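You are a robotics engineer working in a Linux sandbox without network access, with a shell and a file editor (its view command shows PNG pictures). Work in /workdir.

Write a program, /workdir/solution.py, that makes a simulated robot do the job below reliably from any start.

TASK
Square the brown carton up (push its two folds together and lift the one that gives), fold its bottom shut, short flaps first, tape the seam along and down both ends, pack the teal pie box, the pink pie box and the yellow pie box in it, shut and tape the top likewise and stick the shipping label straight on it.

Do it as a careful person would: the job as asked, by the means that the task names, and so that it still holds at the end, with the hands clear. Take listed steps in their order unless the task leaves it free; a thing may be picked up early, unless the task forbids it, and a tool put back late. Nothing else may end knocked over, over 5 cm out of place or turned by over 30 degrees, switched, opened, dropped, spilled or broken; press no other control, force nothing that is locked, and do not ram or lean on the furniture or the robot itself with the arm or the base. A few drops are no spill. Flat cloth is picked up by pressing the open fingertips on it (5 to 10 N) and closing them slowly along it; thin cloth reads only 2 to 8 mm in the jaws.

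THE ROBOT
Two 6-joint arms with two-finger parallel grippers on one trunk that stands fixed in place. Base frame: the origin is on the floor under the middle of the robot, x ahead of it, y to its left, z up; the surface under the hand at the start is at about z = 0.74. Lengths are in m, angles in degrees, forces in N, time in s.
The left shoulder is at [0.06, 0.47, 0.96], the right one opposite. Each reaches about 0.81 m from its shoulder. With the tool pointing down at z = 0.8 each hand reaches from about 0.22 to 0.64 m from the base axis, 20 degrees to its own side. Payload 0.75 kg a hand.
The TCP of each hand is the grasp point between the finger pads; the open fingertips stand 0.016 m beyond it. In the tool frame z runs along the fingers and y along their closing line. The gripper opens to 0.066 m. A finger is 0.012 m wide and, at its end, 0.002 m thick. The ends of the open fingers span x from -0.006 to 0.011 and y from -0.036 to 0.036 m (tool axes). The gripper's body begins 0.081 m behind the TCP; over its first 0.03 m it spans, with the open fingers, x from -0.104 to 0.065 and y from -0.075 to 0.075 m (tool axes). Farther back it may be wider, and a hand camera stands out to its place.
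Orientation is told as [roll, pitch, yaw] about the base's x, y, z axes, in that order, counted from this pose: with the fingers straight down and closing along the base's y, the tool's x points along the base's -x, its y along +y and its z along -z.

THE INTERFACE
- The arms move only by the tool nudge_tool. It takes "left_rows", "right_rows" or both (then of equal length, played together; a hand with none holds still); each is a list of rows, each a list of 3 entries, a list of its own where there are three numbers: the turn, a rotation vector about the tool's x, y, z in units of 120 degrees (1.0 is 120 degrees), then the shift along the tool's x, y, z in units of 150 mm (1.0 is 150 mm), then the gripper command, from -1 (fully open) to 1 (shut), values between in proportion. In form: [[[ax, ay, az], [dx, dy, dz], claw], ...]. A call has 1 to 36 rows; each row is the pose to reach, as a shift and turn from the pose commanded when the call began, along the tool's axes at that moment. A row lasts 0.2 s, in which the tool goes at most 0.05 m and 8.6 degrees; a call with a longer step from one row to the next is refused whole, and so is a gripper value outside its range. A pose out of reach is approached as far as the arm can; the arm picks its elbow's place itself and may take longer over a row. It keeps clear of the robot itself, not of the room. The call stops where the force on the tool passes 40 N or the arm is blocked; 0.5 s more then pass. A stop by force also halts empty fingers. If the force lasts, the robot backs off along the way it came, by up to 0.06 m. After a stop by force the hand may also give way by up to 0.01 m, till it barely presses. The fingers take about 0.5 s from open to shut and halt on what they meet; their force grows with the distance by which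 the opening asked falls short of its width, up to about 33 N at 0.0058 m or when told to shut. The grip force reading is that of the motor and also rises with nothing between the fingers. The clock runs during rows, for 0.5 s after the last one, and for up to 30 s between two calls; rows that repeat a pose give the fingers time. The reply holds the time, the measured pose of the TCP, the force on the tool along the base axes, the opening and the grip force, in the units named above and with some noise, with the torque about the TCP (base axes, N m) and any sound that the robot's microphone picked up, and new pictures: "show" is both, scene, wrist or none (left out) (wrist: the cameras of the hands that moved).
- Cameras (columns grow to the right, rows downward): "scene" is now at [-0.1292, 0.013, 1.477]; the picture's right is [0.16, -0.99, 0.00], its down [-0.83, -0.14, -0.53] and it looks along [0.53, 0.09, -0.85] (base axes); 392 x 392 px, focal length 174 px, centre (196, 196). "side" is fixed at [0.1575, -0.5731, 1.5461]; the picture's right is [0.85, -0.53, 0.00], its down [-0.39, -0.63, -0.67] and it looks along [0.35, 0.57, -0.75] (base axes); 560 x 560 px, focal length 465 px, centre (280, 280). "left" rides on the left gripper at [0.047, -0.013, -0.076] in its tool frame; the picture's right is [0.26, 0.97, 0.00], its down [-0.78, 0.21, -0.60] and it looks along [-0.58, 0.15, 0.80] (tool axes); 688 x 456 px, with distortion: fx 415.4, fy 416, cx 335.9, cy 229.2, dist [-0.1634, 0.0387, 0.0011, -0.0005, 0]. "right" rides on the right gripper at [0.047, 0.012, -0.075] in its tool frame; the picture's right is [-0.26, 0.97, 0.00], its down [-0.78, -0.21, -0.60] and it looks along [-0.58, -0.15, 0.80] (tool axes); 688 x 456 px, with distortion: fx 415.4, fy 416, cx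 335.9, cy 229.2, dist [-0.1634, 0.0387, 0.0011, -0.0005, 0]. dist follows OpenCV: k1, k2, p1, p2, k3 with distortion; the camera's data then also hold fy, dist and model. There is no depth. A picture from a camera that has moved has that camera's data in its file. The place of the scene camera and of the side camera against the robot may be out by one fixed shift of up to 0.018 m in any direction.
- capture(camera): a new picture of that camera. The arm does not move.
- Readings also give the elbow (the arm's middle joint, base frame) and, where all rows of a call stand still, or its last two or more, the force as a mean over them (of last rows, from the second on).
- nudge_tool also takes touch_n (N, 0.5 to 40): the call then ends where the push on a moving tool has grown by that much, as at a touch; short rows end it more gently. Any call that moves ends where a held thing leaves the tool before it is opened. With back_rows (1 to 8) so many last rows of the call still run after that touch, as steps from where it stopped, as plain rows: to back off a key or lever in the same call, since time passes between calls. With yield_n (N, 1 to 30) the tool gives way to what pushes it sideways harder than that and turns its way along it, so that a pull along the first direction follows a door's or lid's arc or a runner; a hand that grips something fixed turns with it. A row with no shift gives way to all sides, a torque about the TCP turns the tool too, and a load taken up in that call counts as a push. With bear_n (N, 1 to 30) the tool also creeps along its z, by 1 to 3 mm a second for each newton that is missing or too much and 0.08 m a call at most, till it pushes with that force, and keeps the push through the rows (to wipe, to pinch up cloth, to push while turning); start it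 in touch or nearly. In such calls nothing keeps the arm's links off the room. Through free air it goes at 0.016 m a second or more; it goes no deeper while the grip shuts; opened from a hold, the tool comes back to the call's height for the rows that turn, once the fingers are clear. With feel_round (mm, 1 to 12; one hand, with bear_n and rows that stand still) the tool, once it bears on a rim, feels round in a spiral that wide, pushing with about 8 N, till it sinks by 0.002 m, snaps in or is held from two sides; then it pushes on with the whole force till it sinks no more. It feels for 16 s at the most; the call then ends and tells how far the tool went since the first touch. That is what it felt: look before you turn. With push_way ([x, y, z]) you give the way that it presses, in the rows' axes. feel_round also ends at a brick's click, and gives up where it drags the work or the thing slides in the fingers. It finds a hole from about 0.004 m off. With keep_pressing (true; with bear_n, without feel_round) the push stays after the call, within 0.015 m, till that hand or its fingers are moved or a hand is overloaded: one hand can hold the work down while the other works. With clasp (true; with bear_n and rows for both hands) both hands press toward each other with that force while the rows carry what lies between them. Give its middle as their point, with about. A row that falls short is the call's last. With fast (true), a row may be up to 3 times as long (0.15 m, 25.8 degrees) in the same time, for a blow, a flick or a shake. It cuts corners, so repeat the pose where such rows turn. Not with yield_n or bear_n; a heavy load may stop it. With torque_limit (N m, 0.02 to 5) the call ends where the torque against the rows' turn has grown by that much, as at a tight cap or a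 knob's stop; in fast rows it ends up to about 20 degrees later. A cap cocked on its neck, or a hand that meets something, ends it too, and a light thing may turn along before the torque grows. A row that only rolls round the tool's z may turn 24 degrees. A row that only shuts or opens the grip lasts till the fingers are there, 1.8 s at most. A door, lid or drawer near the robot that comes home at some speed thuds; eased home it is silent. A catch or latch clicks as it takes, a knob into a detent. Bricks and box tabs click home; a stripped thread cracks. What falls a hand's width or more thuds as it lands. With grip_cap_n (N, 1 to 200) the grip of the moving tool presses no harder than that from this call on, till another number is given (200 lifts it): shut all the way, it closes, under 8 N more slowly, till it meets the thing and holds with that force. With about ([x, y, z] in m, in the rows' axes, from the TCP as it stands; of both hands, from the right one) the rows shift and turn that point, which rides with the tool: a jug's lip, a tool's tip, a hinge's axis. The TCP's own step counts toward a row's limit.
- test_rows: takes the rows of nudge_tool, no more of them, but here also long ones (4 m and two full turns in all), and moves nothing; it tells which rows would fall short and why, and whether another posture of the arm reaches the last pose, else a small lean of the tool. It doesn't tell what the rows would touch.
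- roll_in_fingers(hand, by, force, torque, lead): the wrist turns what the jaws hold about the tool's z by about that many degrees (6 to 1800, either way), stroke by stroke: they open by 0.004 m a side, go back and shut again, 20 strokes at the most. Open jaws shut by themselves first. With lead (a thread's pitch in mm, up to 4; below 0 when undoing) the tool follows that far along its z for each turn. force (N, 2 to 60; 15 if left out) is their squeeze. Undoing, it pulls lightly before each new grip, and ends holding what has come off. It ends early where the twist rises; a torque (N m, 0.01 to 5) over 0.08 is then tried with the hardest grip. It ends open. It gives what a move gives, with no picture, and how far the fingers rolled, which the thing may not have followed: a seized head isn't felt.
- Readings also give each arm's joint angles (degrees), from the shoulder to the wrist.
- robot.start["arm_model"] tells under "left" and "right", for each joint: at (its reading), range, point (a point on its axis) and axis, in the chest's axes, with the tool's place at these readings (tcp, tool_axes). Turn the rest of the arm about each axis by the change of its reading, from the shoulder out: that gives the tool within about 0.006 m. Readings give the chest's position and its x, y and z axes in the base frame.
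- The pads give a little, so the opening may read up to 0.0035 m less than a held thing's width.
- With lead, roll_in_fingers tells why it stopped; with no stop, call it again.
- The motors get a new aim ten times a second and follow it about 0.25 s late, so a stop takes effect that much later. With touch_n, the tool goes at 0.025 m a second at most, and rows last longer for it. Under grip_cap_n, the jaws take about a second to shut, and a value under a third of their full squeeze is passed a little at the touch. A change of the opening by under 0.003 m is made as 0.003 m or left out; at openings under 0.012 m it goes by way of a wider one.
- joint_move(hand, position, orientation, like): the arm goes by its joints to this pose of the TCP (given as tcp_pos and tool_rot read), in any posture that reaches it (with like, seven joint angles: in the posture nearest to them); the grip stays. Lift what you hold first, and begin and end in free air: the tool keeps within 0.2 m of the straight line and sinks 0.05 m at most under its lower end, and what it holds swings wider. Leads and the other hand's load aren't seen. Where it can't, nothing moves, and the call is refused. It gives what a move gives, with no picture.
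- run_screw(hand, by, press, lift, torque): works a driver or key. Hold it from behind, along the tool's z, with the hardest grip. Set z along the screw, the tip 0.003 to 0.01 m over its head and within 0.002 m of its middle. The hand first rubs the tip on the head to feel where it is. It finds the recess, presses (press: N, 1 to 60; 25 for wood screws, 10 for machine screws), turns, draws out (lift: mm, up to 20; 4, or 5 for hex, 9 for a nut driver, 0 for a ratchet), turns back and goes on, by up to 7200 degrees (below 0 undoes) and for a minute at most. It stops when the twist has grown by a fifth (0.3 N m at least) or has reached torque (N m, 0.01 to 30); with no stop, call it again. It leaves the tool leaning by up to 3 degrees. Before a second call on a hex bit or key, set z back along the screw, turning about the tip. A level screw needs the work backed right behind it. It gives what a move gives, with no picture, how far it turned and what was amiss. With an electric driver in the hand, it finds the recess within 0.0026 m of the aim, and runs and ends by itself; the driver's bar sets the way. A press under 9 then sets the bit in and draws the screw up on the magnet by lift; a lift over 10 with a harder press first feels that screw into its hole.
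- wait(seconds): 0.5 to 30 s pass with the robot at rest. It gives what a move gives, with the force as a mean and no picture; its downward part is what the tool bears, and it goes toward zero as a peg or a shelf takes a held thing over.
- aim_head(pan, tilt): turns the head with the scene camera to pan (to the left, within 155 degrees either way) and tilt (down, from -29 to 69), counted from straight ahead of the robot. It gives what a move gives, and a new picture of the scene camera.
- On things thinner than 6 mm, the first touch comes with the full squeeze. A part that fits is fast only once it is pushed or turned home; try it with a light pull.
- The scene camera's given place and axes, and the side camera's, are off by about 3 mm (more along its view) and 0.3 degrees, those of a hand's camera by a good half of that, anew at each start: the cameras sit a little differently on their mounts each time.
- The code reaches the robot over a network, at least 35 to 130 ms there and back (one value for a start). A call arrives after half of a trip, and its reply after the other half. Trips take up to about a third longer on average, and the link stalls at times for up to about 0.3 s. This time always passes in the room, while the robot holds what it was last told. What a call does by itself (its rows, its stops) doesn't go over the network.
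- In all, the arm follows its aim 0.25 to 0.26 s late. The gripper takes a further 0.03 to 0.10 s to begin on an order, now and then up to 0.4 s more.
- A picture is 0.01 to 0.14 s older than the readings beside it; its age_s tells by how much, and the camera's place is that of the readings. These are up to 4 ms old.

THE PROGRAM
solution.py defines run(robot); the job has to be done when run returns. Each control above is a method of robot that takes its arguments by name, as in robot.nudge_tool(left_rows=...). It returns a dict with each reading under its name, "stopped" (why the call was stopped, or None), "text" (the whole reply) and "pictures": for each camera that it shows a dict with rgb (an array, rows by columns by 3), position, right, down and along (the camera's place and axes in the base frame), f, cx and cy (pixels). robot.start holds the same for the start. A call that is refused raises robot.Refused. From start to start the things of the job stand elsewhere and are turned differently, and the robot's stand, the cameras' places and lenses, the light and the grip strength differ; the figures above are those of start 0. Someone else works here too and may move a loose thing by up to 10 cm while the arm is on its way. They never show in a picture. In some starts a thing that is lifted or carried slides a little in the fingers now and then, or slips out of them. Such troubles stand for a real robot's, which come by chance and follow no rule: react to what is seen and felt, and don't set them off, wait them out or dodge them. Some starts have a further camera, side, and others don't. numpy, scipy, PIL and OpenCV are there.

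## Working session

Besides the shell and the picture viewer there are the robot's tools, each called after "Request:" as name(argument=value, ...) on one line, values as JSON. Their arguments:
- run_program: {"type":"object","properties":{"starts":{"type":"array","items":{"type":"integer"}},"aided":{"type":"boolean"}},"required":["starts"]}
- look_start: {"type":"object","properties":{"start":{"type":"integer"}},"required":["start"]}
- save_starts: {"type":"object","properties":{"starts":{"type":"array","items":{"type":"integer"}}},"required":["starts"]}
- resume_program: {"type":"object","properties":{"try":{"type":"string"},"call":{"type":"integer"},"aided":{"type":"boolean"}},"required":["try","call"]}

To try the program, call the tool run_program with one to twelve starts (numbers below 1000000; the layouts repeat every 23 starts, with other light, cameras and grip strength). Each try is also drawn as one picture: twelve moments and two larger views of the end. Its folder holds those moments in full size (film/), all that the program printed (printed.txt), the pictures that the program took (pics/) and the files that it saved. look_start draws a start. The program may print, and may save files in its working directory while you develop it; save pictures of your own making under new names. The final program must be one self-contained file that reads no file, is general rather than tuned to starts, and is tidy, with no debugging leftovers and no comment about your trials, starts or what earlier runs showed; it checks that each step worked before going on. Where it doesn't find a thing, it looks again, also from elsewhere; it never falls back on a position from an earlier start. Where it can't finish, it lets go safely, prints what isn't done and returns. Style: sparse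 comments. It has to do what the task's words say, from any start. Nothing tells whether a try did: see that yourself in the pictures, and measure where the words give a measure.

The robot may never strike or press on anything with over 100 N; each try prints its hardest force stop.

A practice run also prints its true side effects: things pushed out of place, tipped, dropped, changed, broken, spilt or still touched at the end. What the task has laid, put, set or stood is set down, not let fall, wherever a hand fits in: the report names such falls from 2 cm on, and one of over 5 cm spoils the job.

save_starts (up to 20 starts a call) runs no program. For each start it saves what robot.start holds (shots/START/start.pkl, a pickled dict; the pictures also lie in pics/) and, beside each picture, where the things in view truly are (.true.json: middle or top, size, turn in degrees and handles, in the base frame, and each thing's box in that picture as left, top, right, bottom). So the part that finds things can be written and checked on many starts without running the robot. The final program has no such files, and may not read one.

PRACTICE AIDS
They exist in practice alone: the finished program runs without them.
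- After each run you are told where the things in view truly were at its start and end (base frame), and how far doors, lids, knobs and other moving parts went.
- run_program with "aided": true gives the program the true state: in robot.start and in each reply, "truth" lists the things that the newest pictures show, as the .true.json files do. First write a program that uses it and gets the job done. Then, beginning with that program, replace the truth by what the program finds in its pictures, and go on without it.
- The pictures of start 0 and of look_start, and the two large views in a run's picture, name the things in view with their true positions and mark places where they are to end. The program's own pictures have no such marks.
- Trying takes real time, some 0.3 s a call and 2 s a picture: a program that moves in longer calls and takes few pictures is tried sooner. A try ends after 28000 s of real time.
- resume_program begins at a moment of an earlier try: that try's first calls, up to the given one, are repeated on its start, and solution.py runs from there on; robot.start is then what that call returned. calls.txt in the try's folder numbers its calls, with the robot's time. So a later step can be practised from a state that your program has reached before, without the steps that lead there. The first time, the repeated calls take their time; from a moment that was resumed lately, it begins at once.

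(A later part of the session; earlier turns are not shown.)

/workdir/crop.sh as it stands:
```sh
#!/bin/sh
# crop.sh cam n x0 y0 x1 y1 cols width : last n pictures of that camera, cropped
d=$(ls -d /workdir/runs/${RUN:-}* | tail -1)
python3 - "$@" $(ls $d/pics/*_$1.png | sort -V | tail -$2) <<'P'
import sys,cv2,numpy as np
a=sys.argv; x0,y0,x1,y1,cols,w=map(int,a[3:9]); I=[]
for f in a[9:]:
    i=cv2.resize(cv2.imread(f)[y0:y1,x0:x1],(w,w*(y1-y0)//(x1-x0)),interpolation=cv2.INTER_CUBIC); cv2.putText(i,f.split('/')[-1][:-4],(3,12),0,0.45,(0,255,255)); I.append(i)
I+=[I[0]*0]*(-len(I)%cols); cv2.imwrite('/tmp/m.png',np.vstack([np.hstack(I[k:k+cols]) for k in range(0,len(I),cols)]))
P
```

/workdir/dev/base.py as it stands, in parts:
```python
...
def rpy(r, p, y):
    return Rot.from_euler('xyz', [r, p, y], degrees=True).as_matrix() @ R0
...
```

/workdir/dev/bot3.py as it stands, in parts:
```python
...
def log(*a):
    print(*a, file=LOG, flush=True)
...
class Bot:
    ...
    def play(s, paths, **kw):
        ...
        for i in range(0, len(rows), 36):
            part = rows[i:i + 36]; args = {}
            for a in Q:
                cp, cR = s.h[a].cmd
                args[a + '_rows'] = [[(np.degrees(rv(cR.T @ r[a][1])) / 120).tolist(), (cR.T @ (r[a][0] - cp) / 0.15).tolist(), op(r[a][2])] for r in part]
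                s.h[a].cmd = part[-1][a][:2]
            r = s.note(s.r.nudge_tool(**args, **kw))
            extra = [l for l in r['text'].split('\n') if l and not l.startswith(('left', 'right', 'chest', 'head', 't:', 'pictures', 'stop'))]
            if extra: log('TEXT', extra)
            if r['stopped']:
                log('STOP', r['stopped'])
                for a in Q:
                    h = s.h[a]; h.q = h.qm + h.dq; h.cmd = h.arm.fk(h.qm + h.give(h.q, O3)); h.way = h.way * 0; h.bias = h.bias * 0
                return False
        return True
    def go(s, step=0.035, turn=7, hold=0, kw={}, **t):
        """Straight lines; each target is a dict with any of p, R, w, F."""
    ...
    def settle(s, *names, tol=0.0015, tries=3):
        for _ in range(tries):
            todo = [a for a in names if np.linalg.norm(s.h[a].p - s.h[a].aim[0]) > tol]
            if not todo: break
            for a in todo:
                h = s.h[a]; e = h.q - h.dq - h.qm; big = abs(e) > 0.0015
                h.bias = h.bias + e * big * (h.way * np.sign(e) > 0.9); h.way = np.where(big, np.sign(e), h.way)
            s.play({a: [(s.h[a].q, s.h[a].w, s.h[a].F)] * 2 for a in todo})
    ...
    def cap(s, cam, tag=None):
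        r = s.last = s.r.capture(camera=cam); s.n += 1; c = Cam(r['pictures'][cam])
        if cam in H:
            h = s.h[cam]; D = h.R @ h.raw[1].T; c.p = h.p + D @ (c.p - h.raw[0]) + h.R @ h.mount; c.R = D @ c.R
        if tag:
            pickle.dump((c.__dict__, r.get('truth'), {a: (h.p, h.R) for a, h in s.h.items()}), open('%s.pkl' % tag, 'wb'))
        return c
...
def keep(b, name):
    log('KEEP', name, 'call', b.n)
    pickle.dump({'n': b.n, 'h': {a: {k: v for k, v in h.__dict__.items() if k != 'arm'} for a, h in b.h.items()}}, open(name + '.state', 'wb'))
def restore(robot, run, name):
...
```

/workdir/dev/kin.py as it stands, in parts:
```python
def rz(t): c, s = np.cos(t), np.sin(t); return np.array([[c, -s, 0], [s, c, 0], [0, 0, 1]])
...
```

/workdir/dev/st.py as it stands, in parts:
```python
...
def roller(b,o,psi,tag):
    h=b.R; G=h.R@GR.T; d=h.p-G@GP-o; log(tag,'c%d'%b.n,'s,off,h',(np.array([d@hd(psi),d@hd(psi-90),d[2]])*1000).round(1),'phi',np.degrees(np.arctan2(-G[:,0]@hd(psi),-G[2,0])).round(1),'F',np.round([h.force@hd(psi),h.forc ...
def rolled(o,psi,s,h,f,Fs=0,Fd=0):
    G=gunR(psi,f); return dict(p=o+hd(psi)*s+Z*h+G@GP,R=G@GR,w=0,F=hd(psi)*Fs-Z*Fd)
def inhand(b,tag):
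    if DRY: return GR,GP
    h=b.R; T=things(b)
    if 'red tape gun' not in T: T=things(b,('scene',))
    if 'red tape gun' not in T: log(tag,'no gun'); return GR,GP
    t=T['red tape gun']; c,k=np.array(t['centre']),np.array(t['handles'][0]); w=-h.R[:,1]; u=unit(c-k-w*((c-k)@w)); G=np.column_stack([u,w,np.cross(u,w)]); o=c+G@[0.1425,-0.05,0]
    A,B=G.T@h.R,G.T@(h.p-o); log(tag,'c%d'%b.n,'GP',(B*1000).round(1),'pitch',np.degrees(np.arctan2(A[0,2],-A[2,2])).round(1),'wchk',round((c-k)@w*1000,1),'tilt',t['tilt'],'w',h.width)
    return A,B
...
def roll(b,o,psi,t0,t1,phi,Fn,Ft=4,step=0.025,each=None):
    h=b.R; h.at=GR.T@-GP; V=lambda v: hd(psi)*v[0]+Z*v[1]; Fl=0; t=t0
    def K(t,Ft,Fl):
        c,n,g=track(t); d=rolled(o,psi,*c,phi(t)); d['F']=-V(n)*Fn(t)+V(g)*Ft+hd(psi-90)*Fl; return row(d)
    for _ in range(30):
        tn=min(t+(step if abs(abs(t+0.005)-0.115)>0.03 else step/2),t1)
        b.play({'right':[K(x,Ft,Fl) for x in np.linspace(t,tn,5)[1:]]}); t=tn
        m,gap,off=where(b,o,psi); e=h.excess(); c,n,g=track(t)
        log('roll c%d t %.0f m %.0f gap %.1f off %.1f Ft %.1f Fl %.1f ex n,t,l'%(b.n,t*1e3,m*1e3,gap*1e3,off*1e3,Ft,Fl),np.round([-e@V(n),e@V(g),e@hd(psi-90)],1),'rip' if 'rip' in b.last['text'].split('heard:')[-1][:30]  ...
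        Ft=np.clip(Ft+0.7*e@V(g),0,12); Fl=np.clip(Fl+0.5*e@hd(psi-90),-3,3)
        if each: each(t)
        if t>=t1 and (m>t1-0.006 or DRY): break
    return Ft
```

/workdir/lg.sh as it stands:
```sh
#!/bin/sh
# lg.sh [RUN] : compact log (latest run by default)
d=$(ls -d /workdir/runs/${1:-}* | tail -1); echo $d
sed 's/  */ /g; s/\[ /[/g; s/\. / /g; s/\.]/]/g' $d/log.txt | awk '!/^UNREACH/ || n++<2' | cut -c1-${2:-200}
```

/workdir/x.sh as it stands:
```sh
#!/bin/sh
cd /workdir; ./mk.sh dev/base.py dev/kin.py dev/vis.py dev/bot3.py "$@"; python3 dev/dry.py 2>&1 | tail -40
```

View /tmp/m.png

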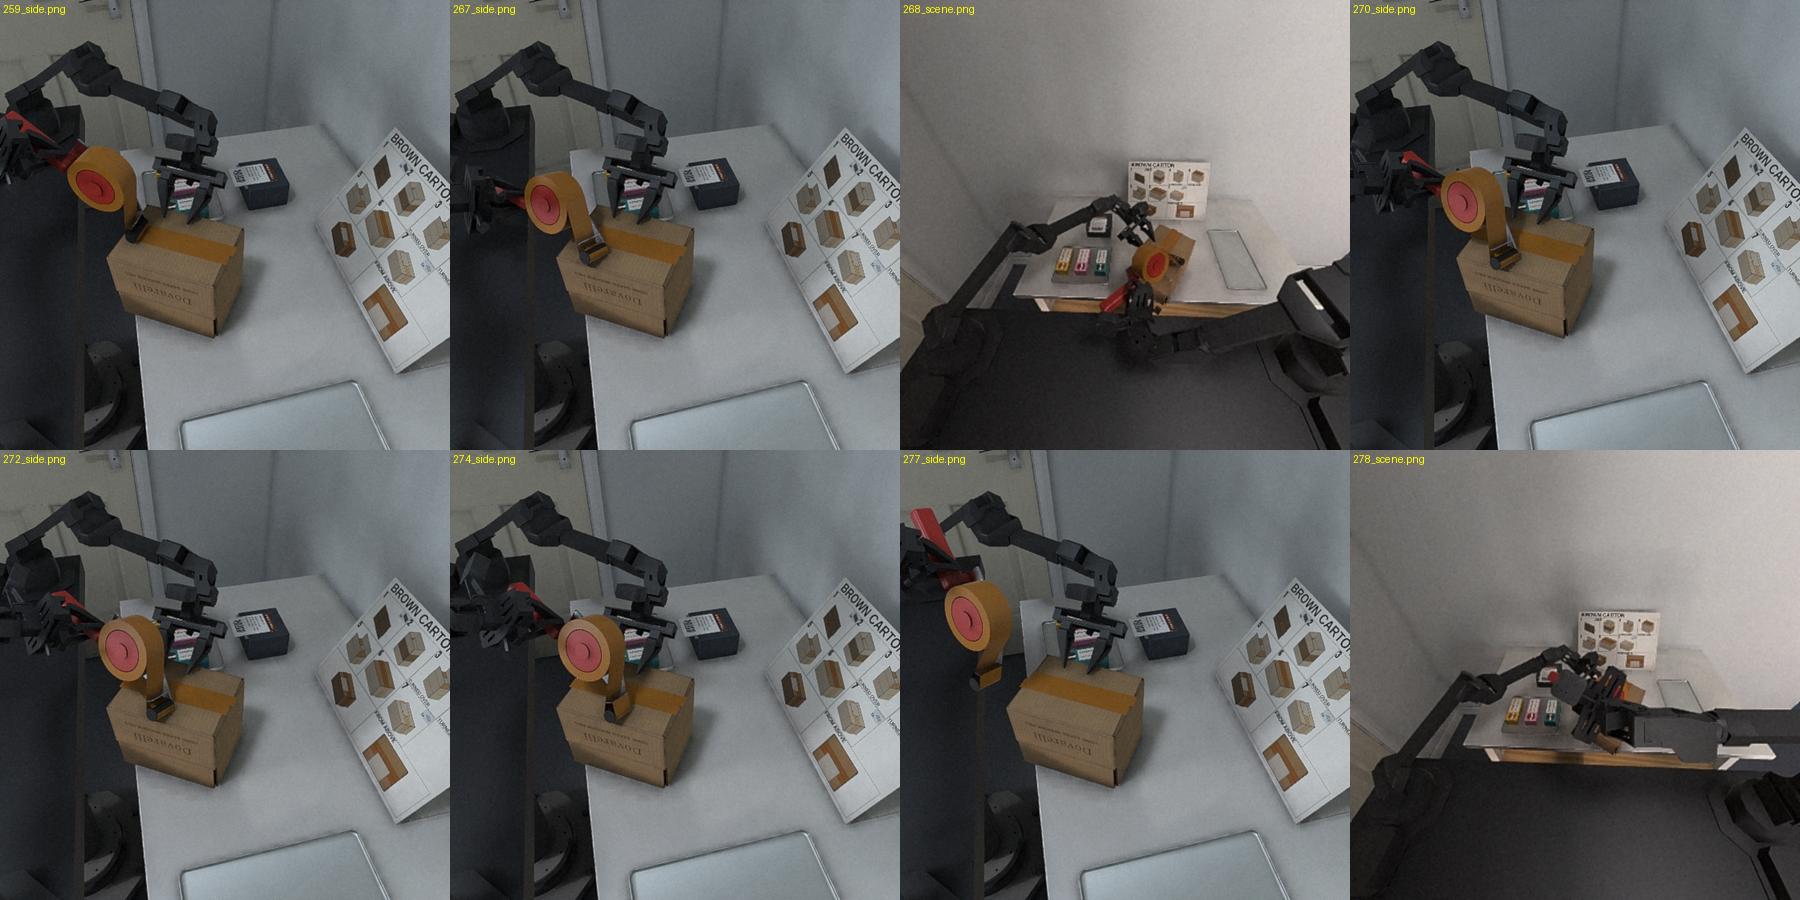

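```bash
cd /workdir; ./crop.sh side 4 60 190 260 340 2 760
```

```text
(no output)
```

View /tmp/m.png

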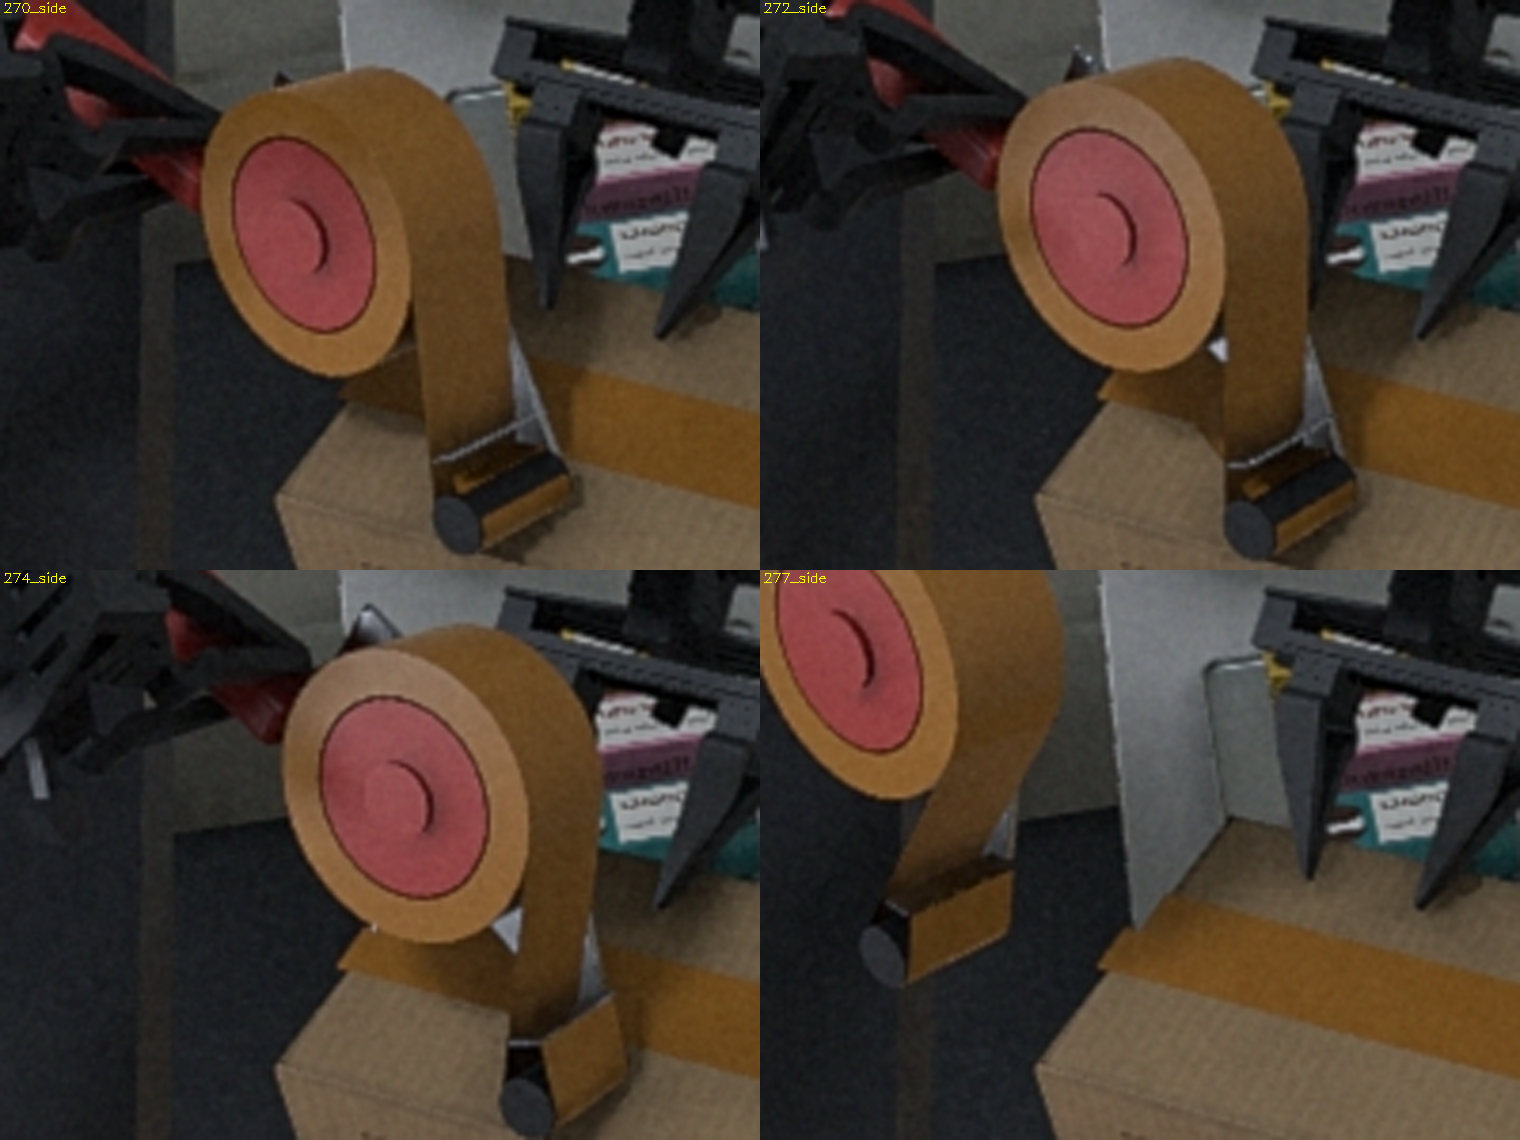

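```bash
cd /workdir
sed -i "s/if extra: log('TEXT', extra)/if extra and not extra[0].startswith('heard: rip'): log('TEXT', extra)/" dev/bot3.py
sed -i "s/'rip' if 'rip' in b.last\['text'\].split('heard:')\[-1\]\[:30\] and 'heard' in b.last\['text'\] else ''/heard(b)/" dev/st.py
cat >> dev/st.py <<'E'
def heard(b): return ''.join(l[7:] for l in b.last['text'].split('\n') if l.startswith('heard'))
E
cat > dev/e35.py <<'E'
GR,GP=rpy(0,-33.9,0)@rz(np.pi),np.array([-0.193,0.0345,-0.0035])
def run(robot):
    global GR,GP
    b = restore(robot,40,'G'); o,psi=np.array([0.3845,-0.1277,0.9168]),147.7; K=lambda *a: rolled(o,psi,*a); GR,GP=inhand(b,'0'); b.R.load_at=GR.T@([-0.13,0.045,0]-GP); b.R.at=GR.T@-GP; P=-15
    def see(t): roller(b,o,psi,t); inhand(b,t); log('grip',b.R.grip,heard(b)); b.cap('scene')
    b.go(right=K(-0.15,-0.03,P)); b.go(right=K(-0.135,-0.06,P)); b.settle('right'); b.go(right=K(-0.1204,-0.06,P),step=0.005)
    for F in (2,4):
        b.go(right=K(-0.1204,-0.06,P,F,0),hold=2); log(heard(b)); see('wall%d'%F)
    Ft=roll(b,o,psi,-0.19,-0.135,lambda t:P,lambda t:4,1,step=0.015); see('up'); keep(b,'U')
    b.go(right=K(-0.1204,0.025,P,1,-Ft),step=0.006); log(heard(b)); see('over')
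    b.go(right=K(-0.095,0.02,P,Ft,0),step=0.006); log(heard(b)); see('in')
    Ft=roll(b,o,psi,-0.095,-0.05,lambda t:P,lambda t:2,Ft); see('top'); roll(b,o,psi,-0.05,0,lambda t:np.interp(t,[-0.05,0],[P,10]),lambda t:3,Ft); see('top2'); keep(b,'T')
E
./x.sh dev/st.py dev/e35.py
```

```text
(no output)
```

Request:
resume_program(try="040_start22", call=187, aided=true)

```text
start 22: the program ran to its end; ended at 252 s after 35 calls; force stops 0; side effects: order carton back bottom is still touched; order carton front bottom is still touched; order gun is still touched; picture: runs/047_start22/film.png
truly, at the start (base frame, m): brown carton middle [0.465, -0.065, 0.742], turned -90.0 degrees; pie box middle [0.43, 0.125, 0.762], turned 0.0 degrees; brown carton inside top [0.42, -0.065, 0.818], turned -90.0 degrees; pie box middle [0.43, 0.205, 0.762], turned 0.0 degrees; pie box middle [0.43, 0.285, 0.762], turned 0.0 degrees; shipping label middle [0.62, 0.16, 0.815], turned -90.0 degrees; order tray middle [0.43, 0.205, 0.745], turned -90.0 degrees; brown carton left bottom flap middle [0.38, -0.035, 0.748], turned to 0.0 degrees (shut 90.0, open 0.0); brown carton front bottom flap middle [0.376, -0.065, 0.742], turned to 0.0 degrees (shut 90.0, open 0.0); brown carton back bottom flap middle [0.376, -0.215, 0.751], turned to 0.0 degrees (shut 90.0, open 0.0); brown carton left wall middle [0.465, -0.035, 0.748], turned to 2.0 degrees (shut 90.0, open 0.0); brown carton right bottom flap middle [0.38, -0.245, 0.744], turned to -0.0 degrees (shut 90.0, open 0.0); brown carton back wall middle [0.465, -0.215, 0.751], turned to 178.0 degrees (shut 90.0, open 0.0); brown carton right wall middle [0.465, -0.245, 0.744], turned to 2.0 degrees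 (shut 90.0, open 0.0); label feeder middle [0.646, 0.16, 0.777], turned -90.0 degrees; brown carton left top flap middle [0.55, -0.035, 0.748], turned to 0.0 degrees (shut 90.0, open 0.0)
truly, at the end (base frame, m): brown carton middle [0.341, -0.191, 0.866], turned -32.0 degrees; brown carton inside top [0.382, -0.126, 0.911], turned -32.0 degrees; pie box middle [0.43, 0.205, 0.762], turned 0.0 degrees; pie box middle [0.43, 0.285, 0.762], turned 0.0 degrees; shipping label middle [0.62, 0.16, 0.815], turned -90.0 degrees; brown carton left bottom flap middle [0.326, -0.092, 0.913], turned to 90.0 degrees (shut 90.0, open 0.0); brown carton back bottom flap middle [0.408, -0.097, 0.917], turned to 90.3 degrees (shut 90.0, open 0.0); brown carton front bottom flap middle [0.361, -0.159, 0.917], turned to 90.3 degrees (shut 90.0, open 0.0); red tape gun middle [0.405, -0.143, 1.079], turned -36.0 degrees; brown carton left wall middle [0.294, -0.071, 0.866], turned to 87.4 degrees (shut 90.0, open 0.0); brown carton back wall middle [0.428, -0.064, 0.866], turned to 92.6 degrees (shut 90.0, open 0.0); brown carton right bottom flap middle [0.444, -0.163, 0.913], turned to 90.0 degrees (shut 90.0, open 0.0); brown carton left top flap middle [0.294, -0.071, 0.781], turned to 0.0 degrees (shut 90.0, open 0.0); brown carton right wall middle [0.475, -0.185, 0.866], turned to 87.4 degrees (shut 90.0, open 0.0); brown carton front top flap middle [0.341, -0.191, 0.778], turned to 0.6 degrees (shut 90.0, open 0.0); brown carton right top flap middle [0.475, -0.185, 0.782], turned to -0.0 degrees (shut 90.0, open 0.0)
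truly, parts that move: brown carton left bottom flap turns from 90 (shut) to 0 (open) degrees: 0 at the start, 0 to 90 on the way, 90 at the end; brown carton front bottom flap turns from 90 (shut) to 0 (open) degrees: 0 at the start, 0 to 90.3 on the way, 90.3 at the end; brown carton back bottom flap turns from 90 (shut) to 0 (open) degrees: 0 at the start, 0 to 90.3 on the way, 90.3 at the end; brown carton left wall turns from 90 (shut) to 0 (open) degrees: 2 at the start, 2 to 87.4 on the way, 87.4 at the end; brown carton right bottom flap turns from 90 (shut) to 0 (open) degrees: -0 at the start, -0 to 90 on the way, 90 at the end; brown carton back wall turns from 90 (shut) to 0 (open) degrees: 178 at the start, 92.6 to 178 on the way, 92.6 at the end; brown carton right wall turns from 90 (shut) to 0 (open) degrees: 2 at the start, 2 to 87.4 on the way, 87.4 at the end; brown carton left top flap turns from 90 (shut) to 0 (open) degrees: 0 at the start, 0 to 0 on the way, 0 at the end
```

```bash
cd /workdir; ./lg.sh | grep . ; ./crop.sh side 4 180 200 420 430 4 400
```

```text
/workdir/runs/047_start22
0 c188 GP [-192.9 34.5 -3.7] pitch 33.9 wchk 16.2 tilt 64 w 0.0217
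wall2 c195 s,off,h [-119.7 2.1 -60.7] phi -14.4 F [-10 7 -5] L [-0 -3 32]
wall2 c196 GP [-192.4 33.6 -3.7] pitch 33.5 wchk 17.4 tilt 91 w 0.0217
grip 33.0 
wall4 c198 s,off,h [-111.8 5.7 -60.5] phi -14.4 F [-13 7 -4] L [-0 -2 32]
wall4 c199 GP [-191.9 31.2 -3.4] pitch 33.6 wchk 22.6 tilt 91 w 0.022
grip 32.8 
roll c201 t -175 m -175 gap -12.4 off -2.7 Ft 1.0 Fl 0.0 ex n,t,l [-0.8 5 -1.8] rip 0.0223
roll c202 t -160 m -148 gap -15.1 off -0.6 Ft 4.5 Fl -0.9 ex n,t,l [-2 1.3 1.4] 0.0226
roll c203 t -145 m -106 gap -13.3 off 4.0 Ft 5.4 Fl -0.2 ex n,t,l [-1.3 0.3 -0.2] rip 0.0226
roll c204 t -137 m -74 gap 6.4 off 11.7 Ft 5.6 Fl -0.3 ex n,t,l [-5.8 -3 1.7] rip 0.0217
roll c205 t -135 m -73 gap 5.8 off 12.1 Ft 3.5 Fl 0.6 ex n,t,l [-5.5 -1.1 -0 ] 0.0217
up c205 s,off,h [-73.2 12.1 21.2] phi -18.3 F [1 -0 -7] L [0 -3 31]
up c206 GP [-194.2 33 -3.5] pitch 32.5 wchk 18.7 tilt 90 w 0.0217
grip 32.6 
KEEP U call 207
over c208 s,off,h [-107 4.6 39.4] phi -15.4 F [-1 1 -8] L [1 -2 30]
over c209 GP [-194.1 33.5 -3.6] pitch 32.0 wchk 17.9 tilt 90 w 0.0217
grip 33.0 
in c211 s,off,h [-66.1 10 25.2] phi -17.3 F [-10 9 -2] L [0 -3 31]
in c212 GP [-194 33.9 -3.9] pitch 32.4 wchk 17.5 tilt 90 w 0.0217
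grip 33.2 
roll c214 t -82 m -55 gap -0.6 off 5.3 Ft 2.7 Fl 0.0 ex n,t,l [-1.9 -2.8 -2.2] 0.0217
roll c215 t -58 m -52 gap -1.0 off -2.0 Ft 0.8 Fl -1.1 ex n,t,l [0.8 -0.5 0.8] rip 0.0217
roll c216 t -50 m -49 gap -1.0 off -3.1 Ft 0.4 Fl -0.7 ex n,t,l [1.7 0 1.3] rip 0.0217
top c216 s,off,h [-48.8 -3.1 14.4] phi -15.7 F [-8 8 1] L [0 -3 30]
top c217 GP [-194.7 33.5 -3.8] pitch 32.3 wchk 17.3 tilt 89 w 0.0217
grip 33.2 
roll c219 t -25 m -24 gap -1.8 off -1.1 Ft 0.4 Fl 0.0 ex n,t,l [0.6 0.1 -0.5] rip 0.0217
roll c220 t 0 m 0 gap -2.0 off 0.4 Ft 0.5 Fl -0.2 ex n,t,l [-2.6 0.6 -3.4] rip 0.0217
top2 c220 s,off,h [0.1 0.4 13.4] phi 10.2 F [-2 7 2] L [1 -4 30]
top2 c221 GP [-193.6 33 -3.9] pitch 32.5 wchk 16.7 tilt 89 w 0.0217
grip 32.8 
KEEP T call 222
```

View /tmp/m.png

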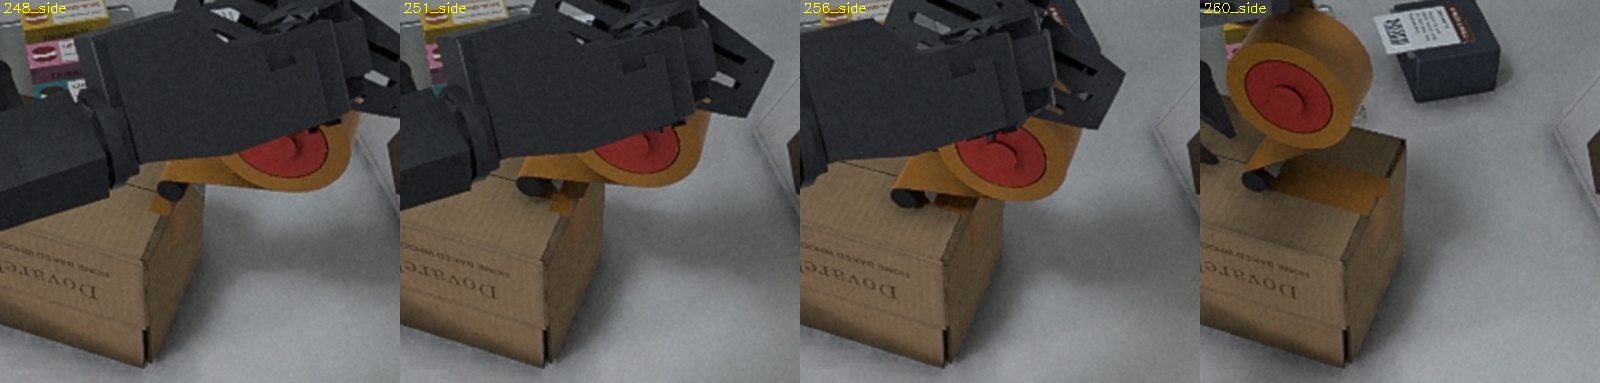

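```bash
cd /workdir; ls dev; wc -l dev/*.py | tail -60
```

```text
base.py
body.py
bot2.py
bot3.py
cal1.py
cal2.py
dry.py
drytruth.txt
e1.py
e10.py
e11.py
e12.py
e13.py
e14.py
e15.py
e16.py
e17.py
e18.py
e19.py
e2.py
e20.py
e21.py
e22.py
e23.py
e24.py
e25.py
e26.py
e27.py
e28.py
e29.py
e3.py
e30.py
e31.py
e32.py
e33.py
e34.py
e35.py
e4.py
e5.py
e6.py
e7.py
e8.py
e9.py
geo.py
gun.py
id4.py
ident.py
ident2.py
ident3.py
kin.py
lay.py
mont.py
ortho.py
plan1.py
plan2.py
plan3.py
st.py
vis.py
    24 dev/base.py
    19 dev/body.py
   116 dev/bot2.py
   168 dev/bot3.py
    48 dev/cal1.py
    71 dev/cal2.py
    47 dev/dry.py
    12 dev/e1.py
    13 dev/e10.py
    14 dev/e11.py
    19 dev/e12.py
    24 dev/e13.py
    28 dev/e14.py
    27 dev/e15.py
     4 dev/e16.py
    17 dev/e17.py
    25 dev/e18.py
    13 dev/e19.py
    13 dev/e2.py
     5 dev/e20.py
    16 dev/e21.py
    16 dev/e22.py
    14 dev/e23.py
    22 dev/e24.py
    12 dev/e25.py
    14 dev/e26.py
    17 dev/e27.py
    16 dev/e28.py
     8 dev/e29.py
    15 dev/e3.py
    10 dev/e30.py
     9 dev/e31.py
     7 dev/e32.py
    11 dev/e33.py
    12 dev/e34.py
    12 dev/e35.py
    21 dev/e4.py
    18 dev/e5.py
    20 dev/e6.py
    14 dev/e7.py
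    21 dev/e8.py
    12 dev/e9.py
    34 dev/geo.py
    13 dev/gun.py
    13 dev/id4.py
    19 dev/ident.py
    19 dev/ident2.py
    12 dev/ident3.py
    35 dev/kin.py
    15 dev/lay.py
    16 dev/mont.py
    19 dev/ortho.py
    30 dev/plan1.py
    15 dev/plan2.py
    26 dev/plan3.py
   197 dev/st.py
    27 dev/vis.py
  1514 total
```

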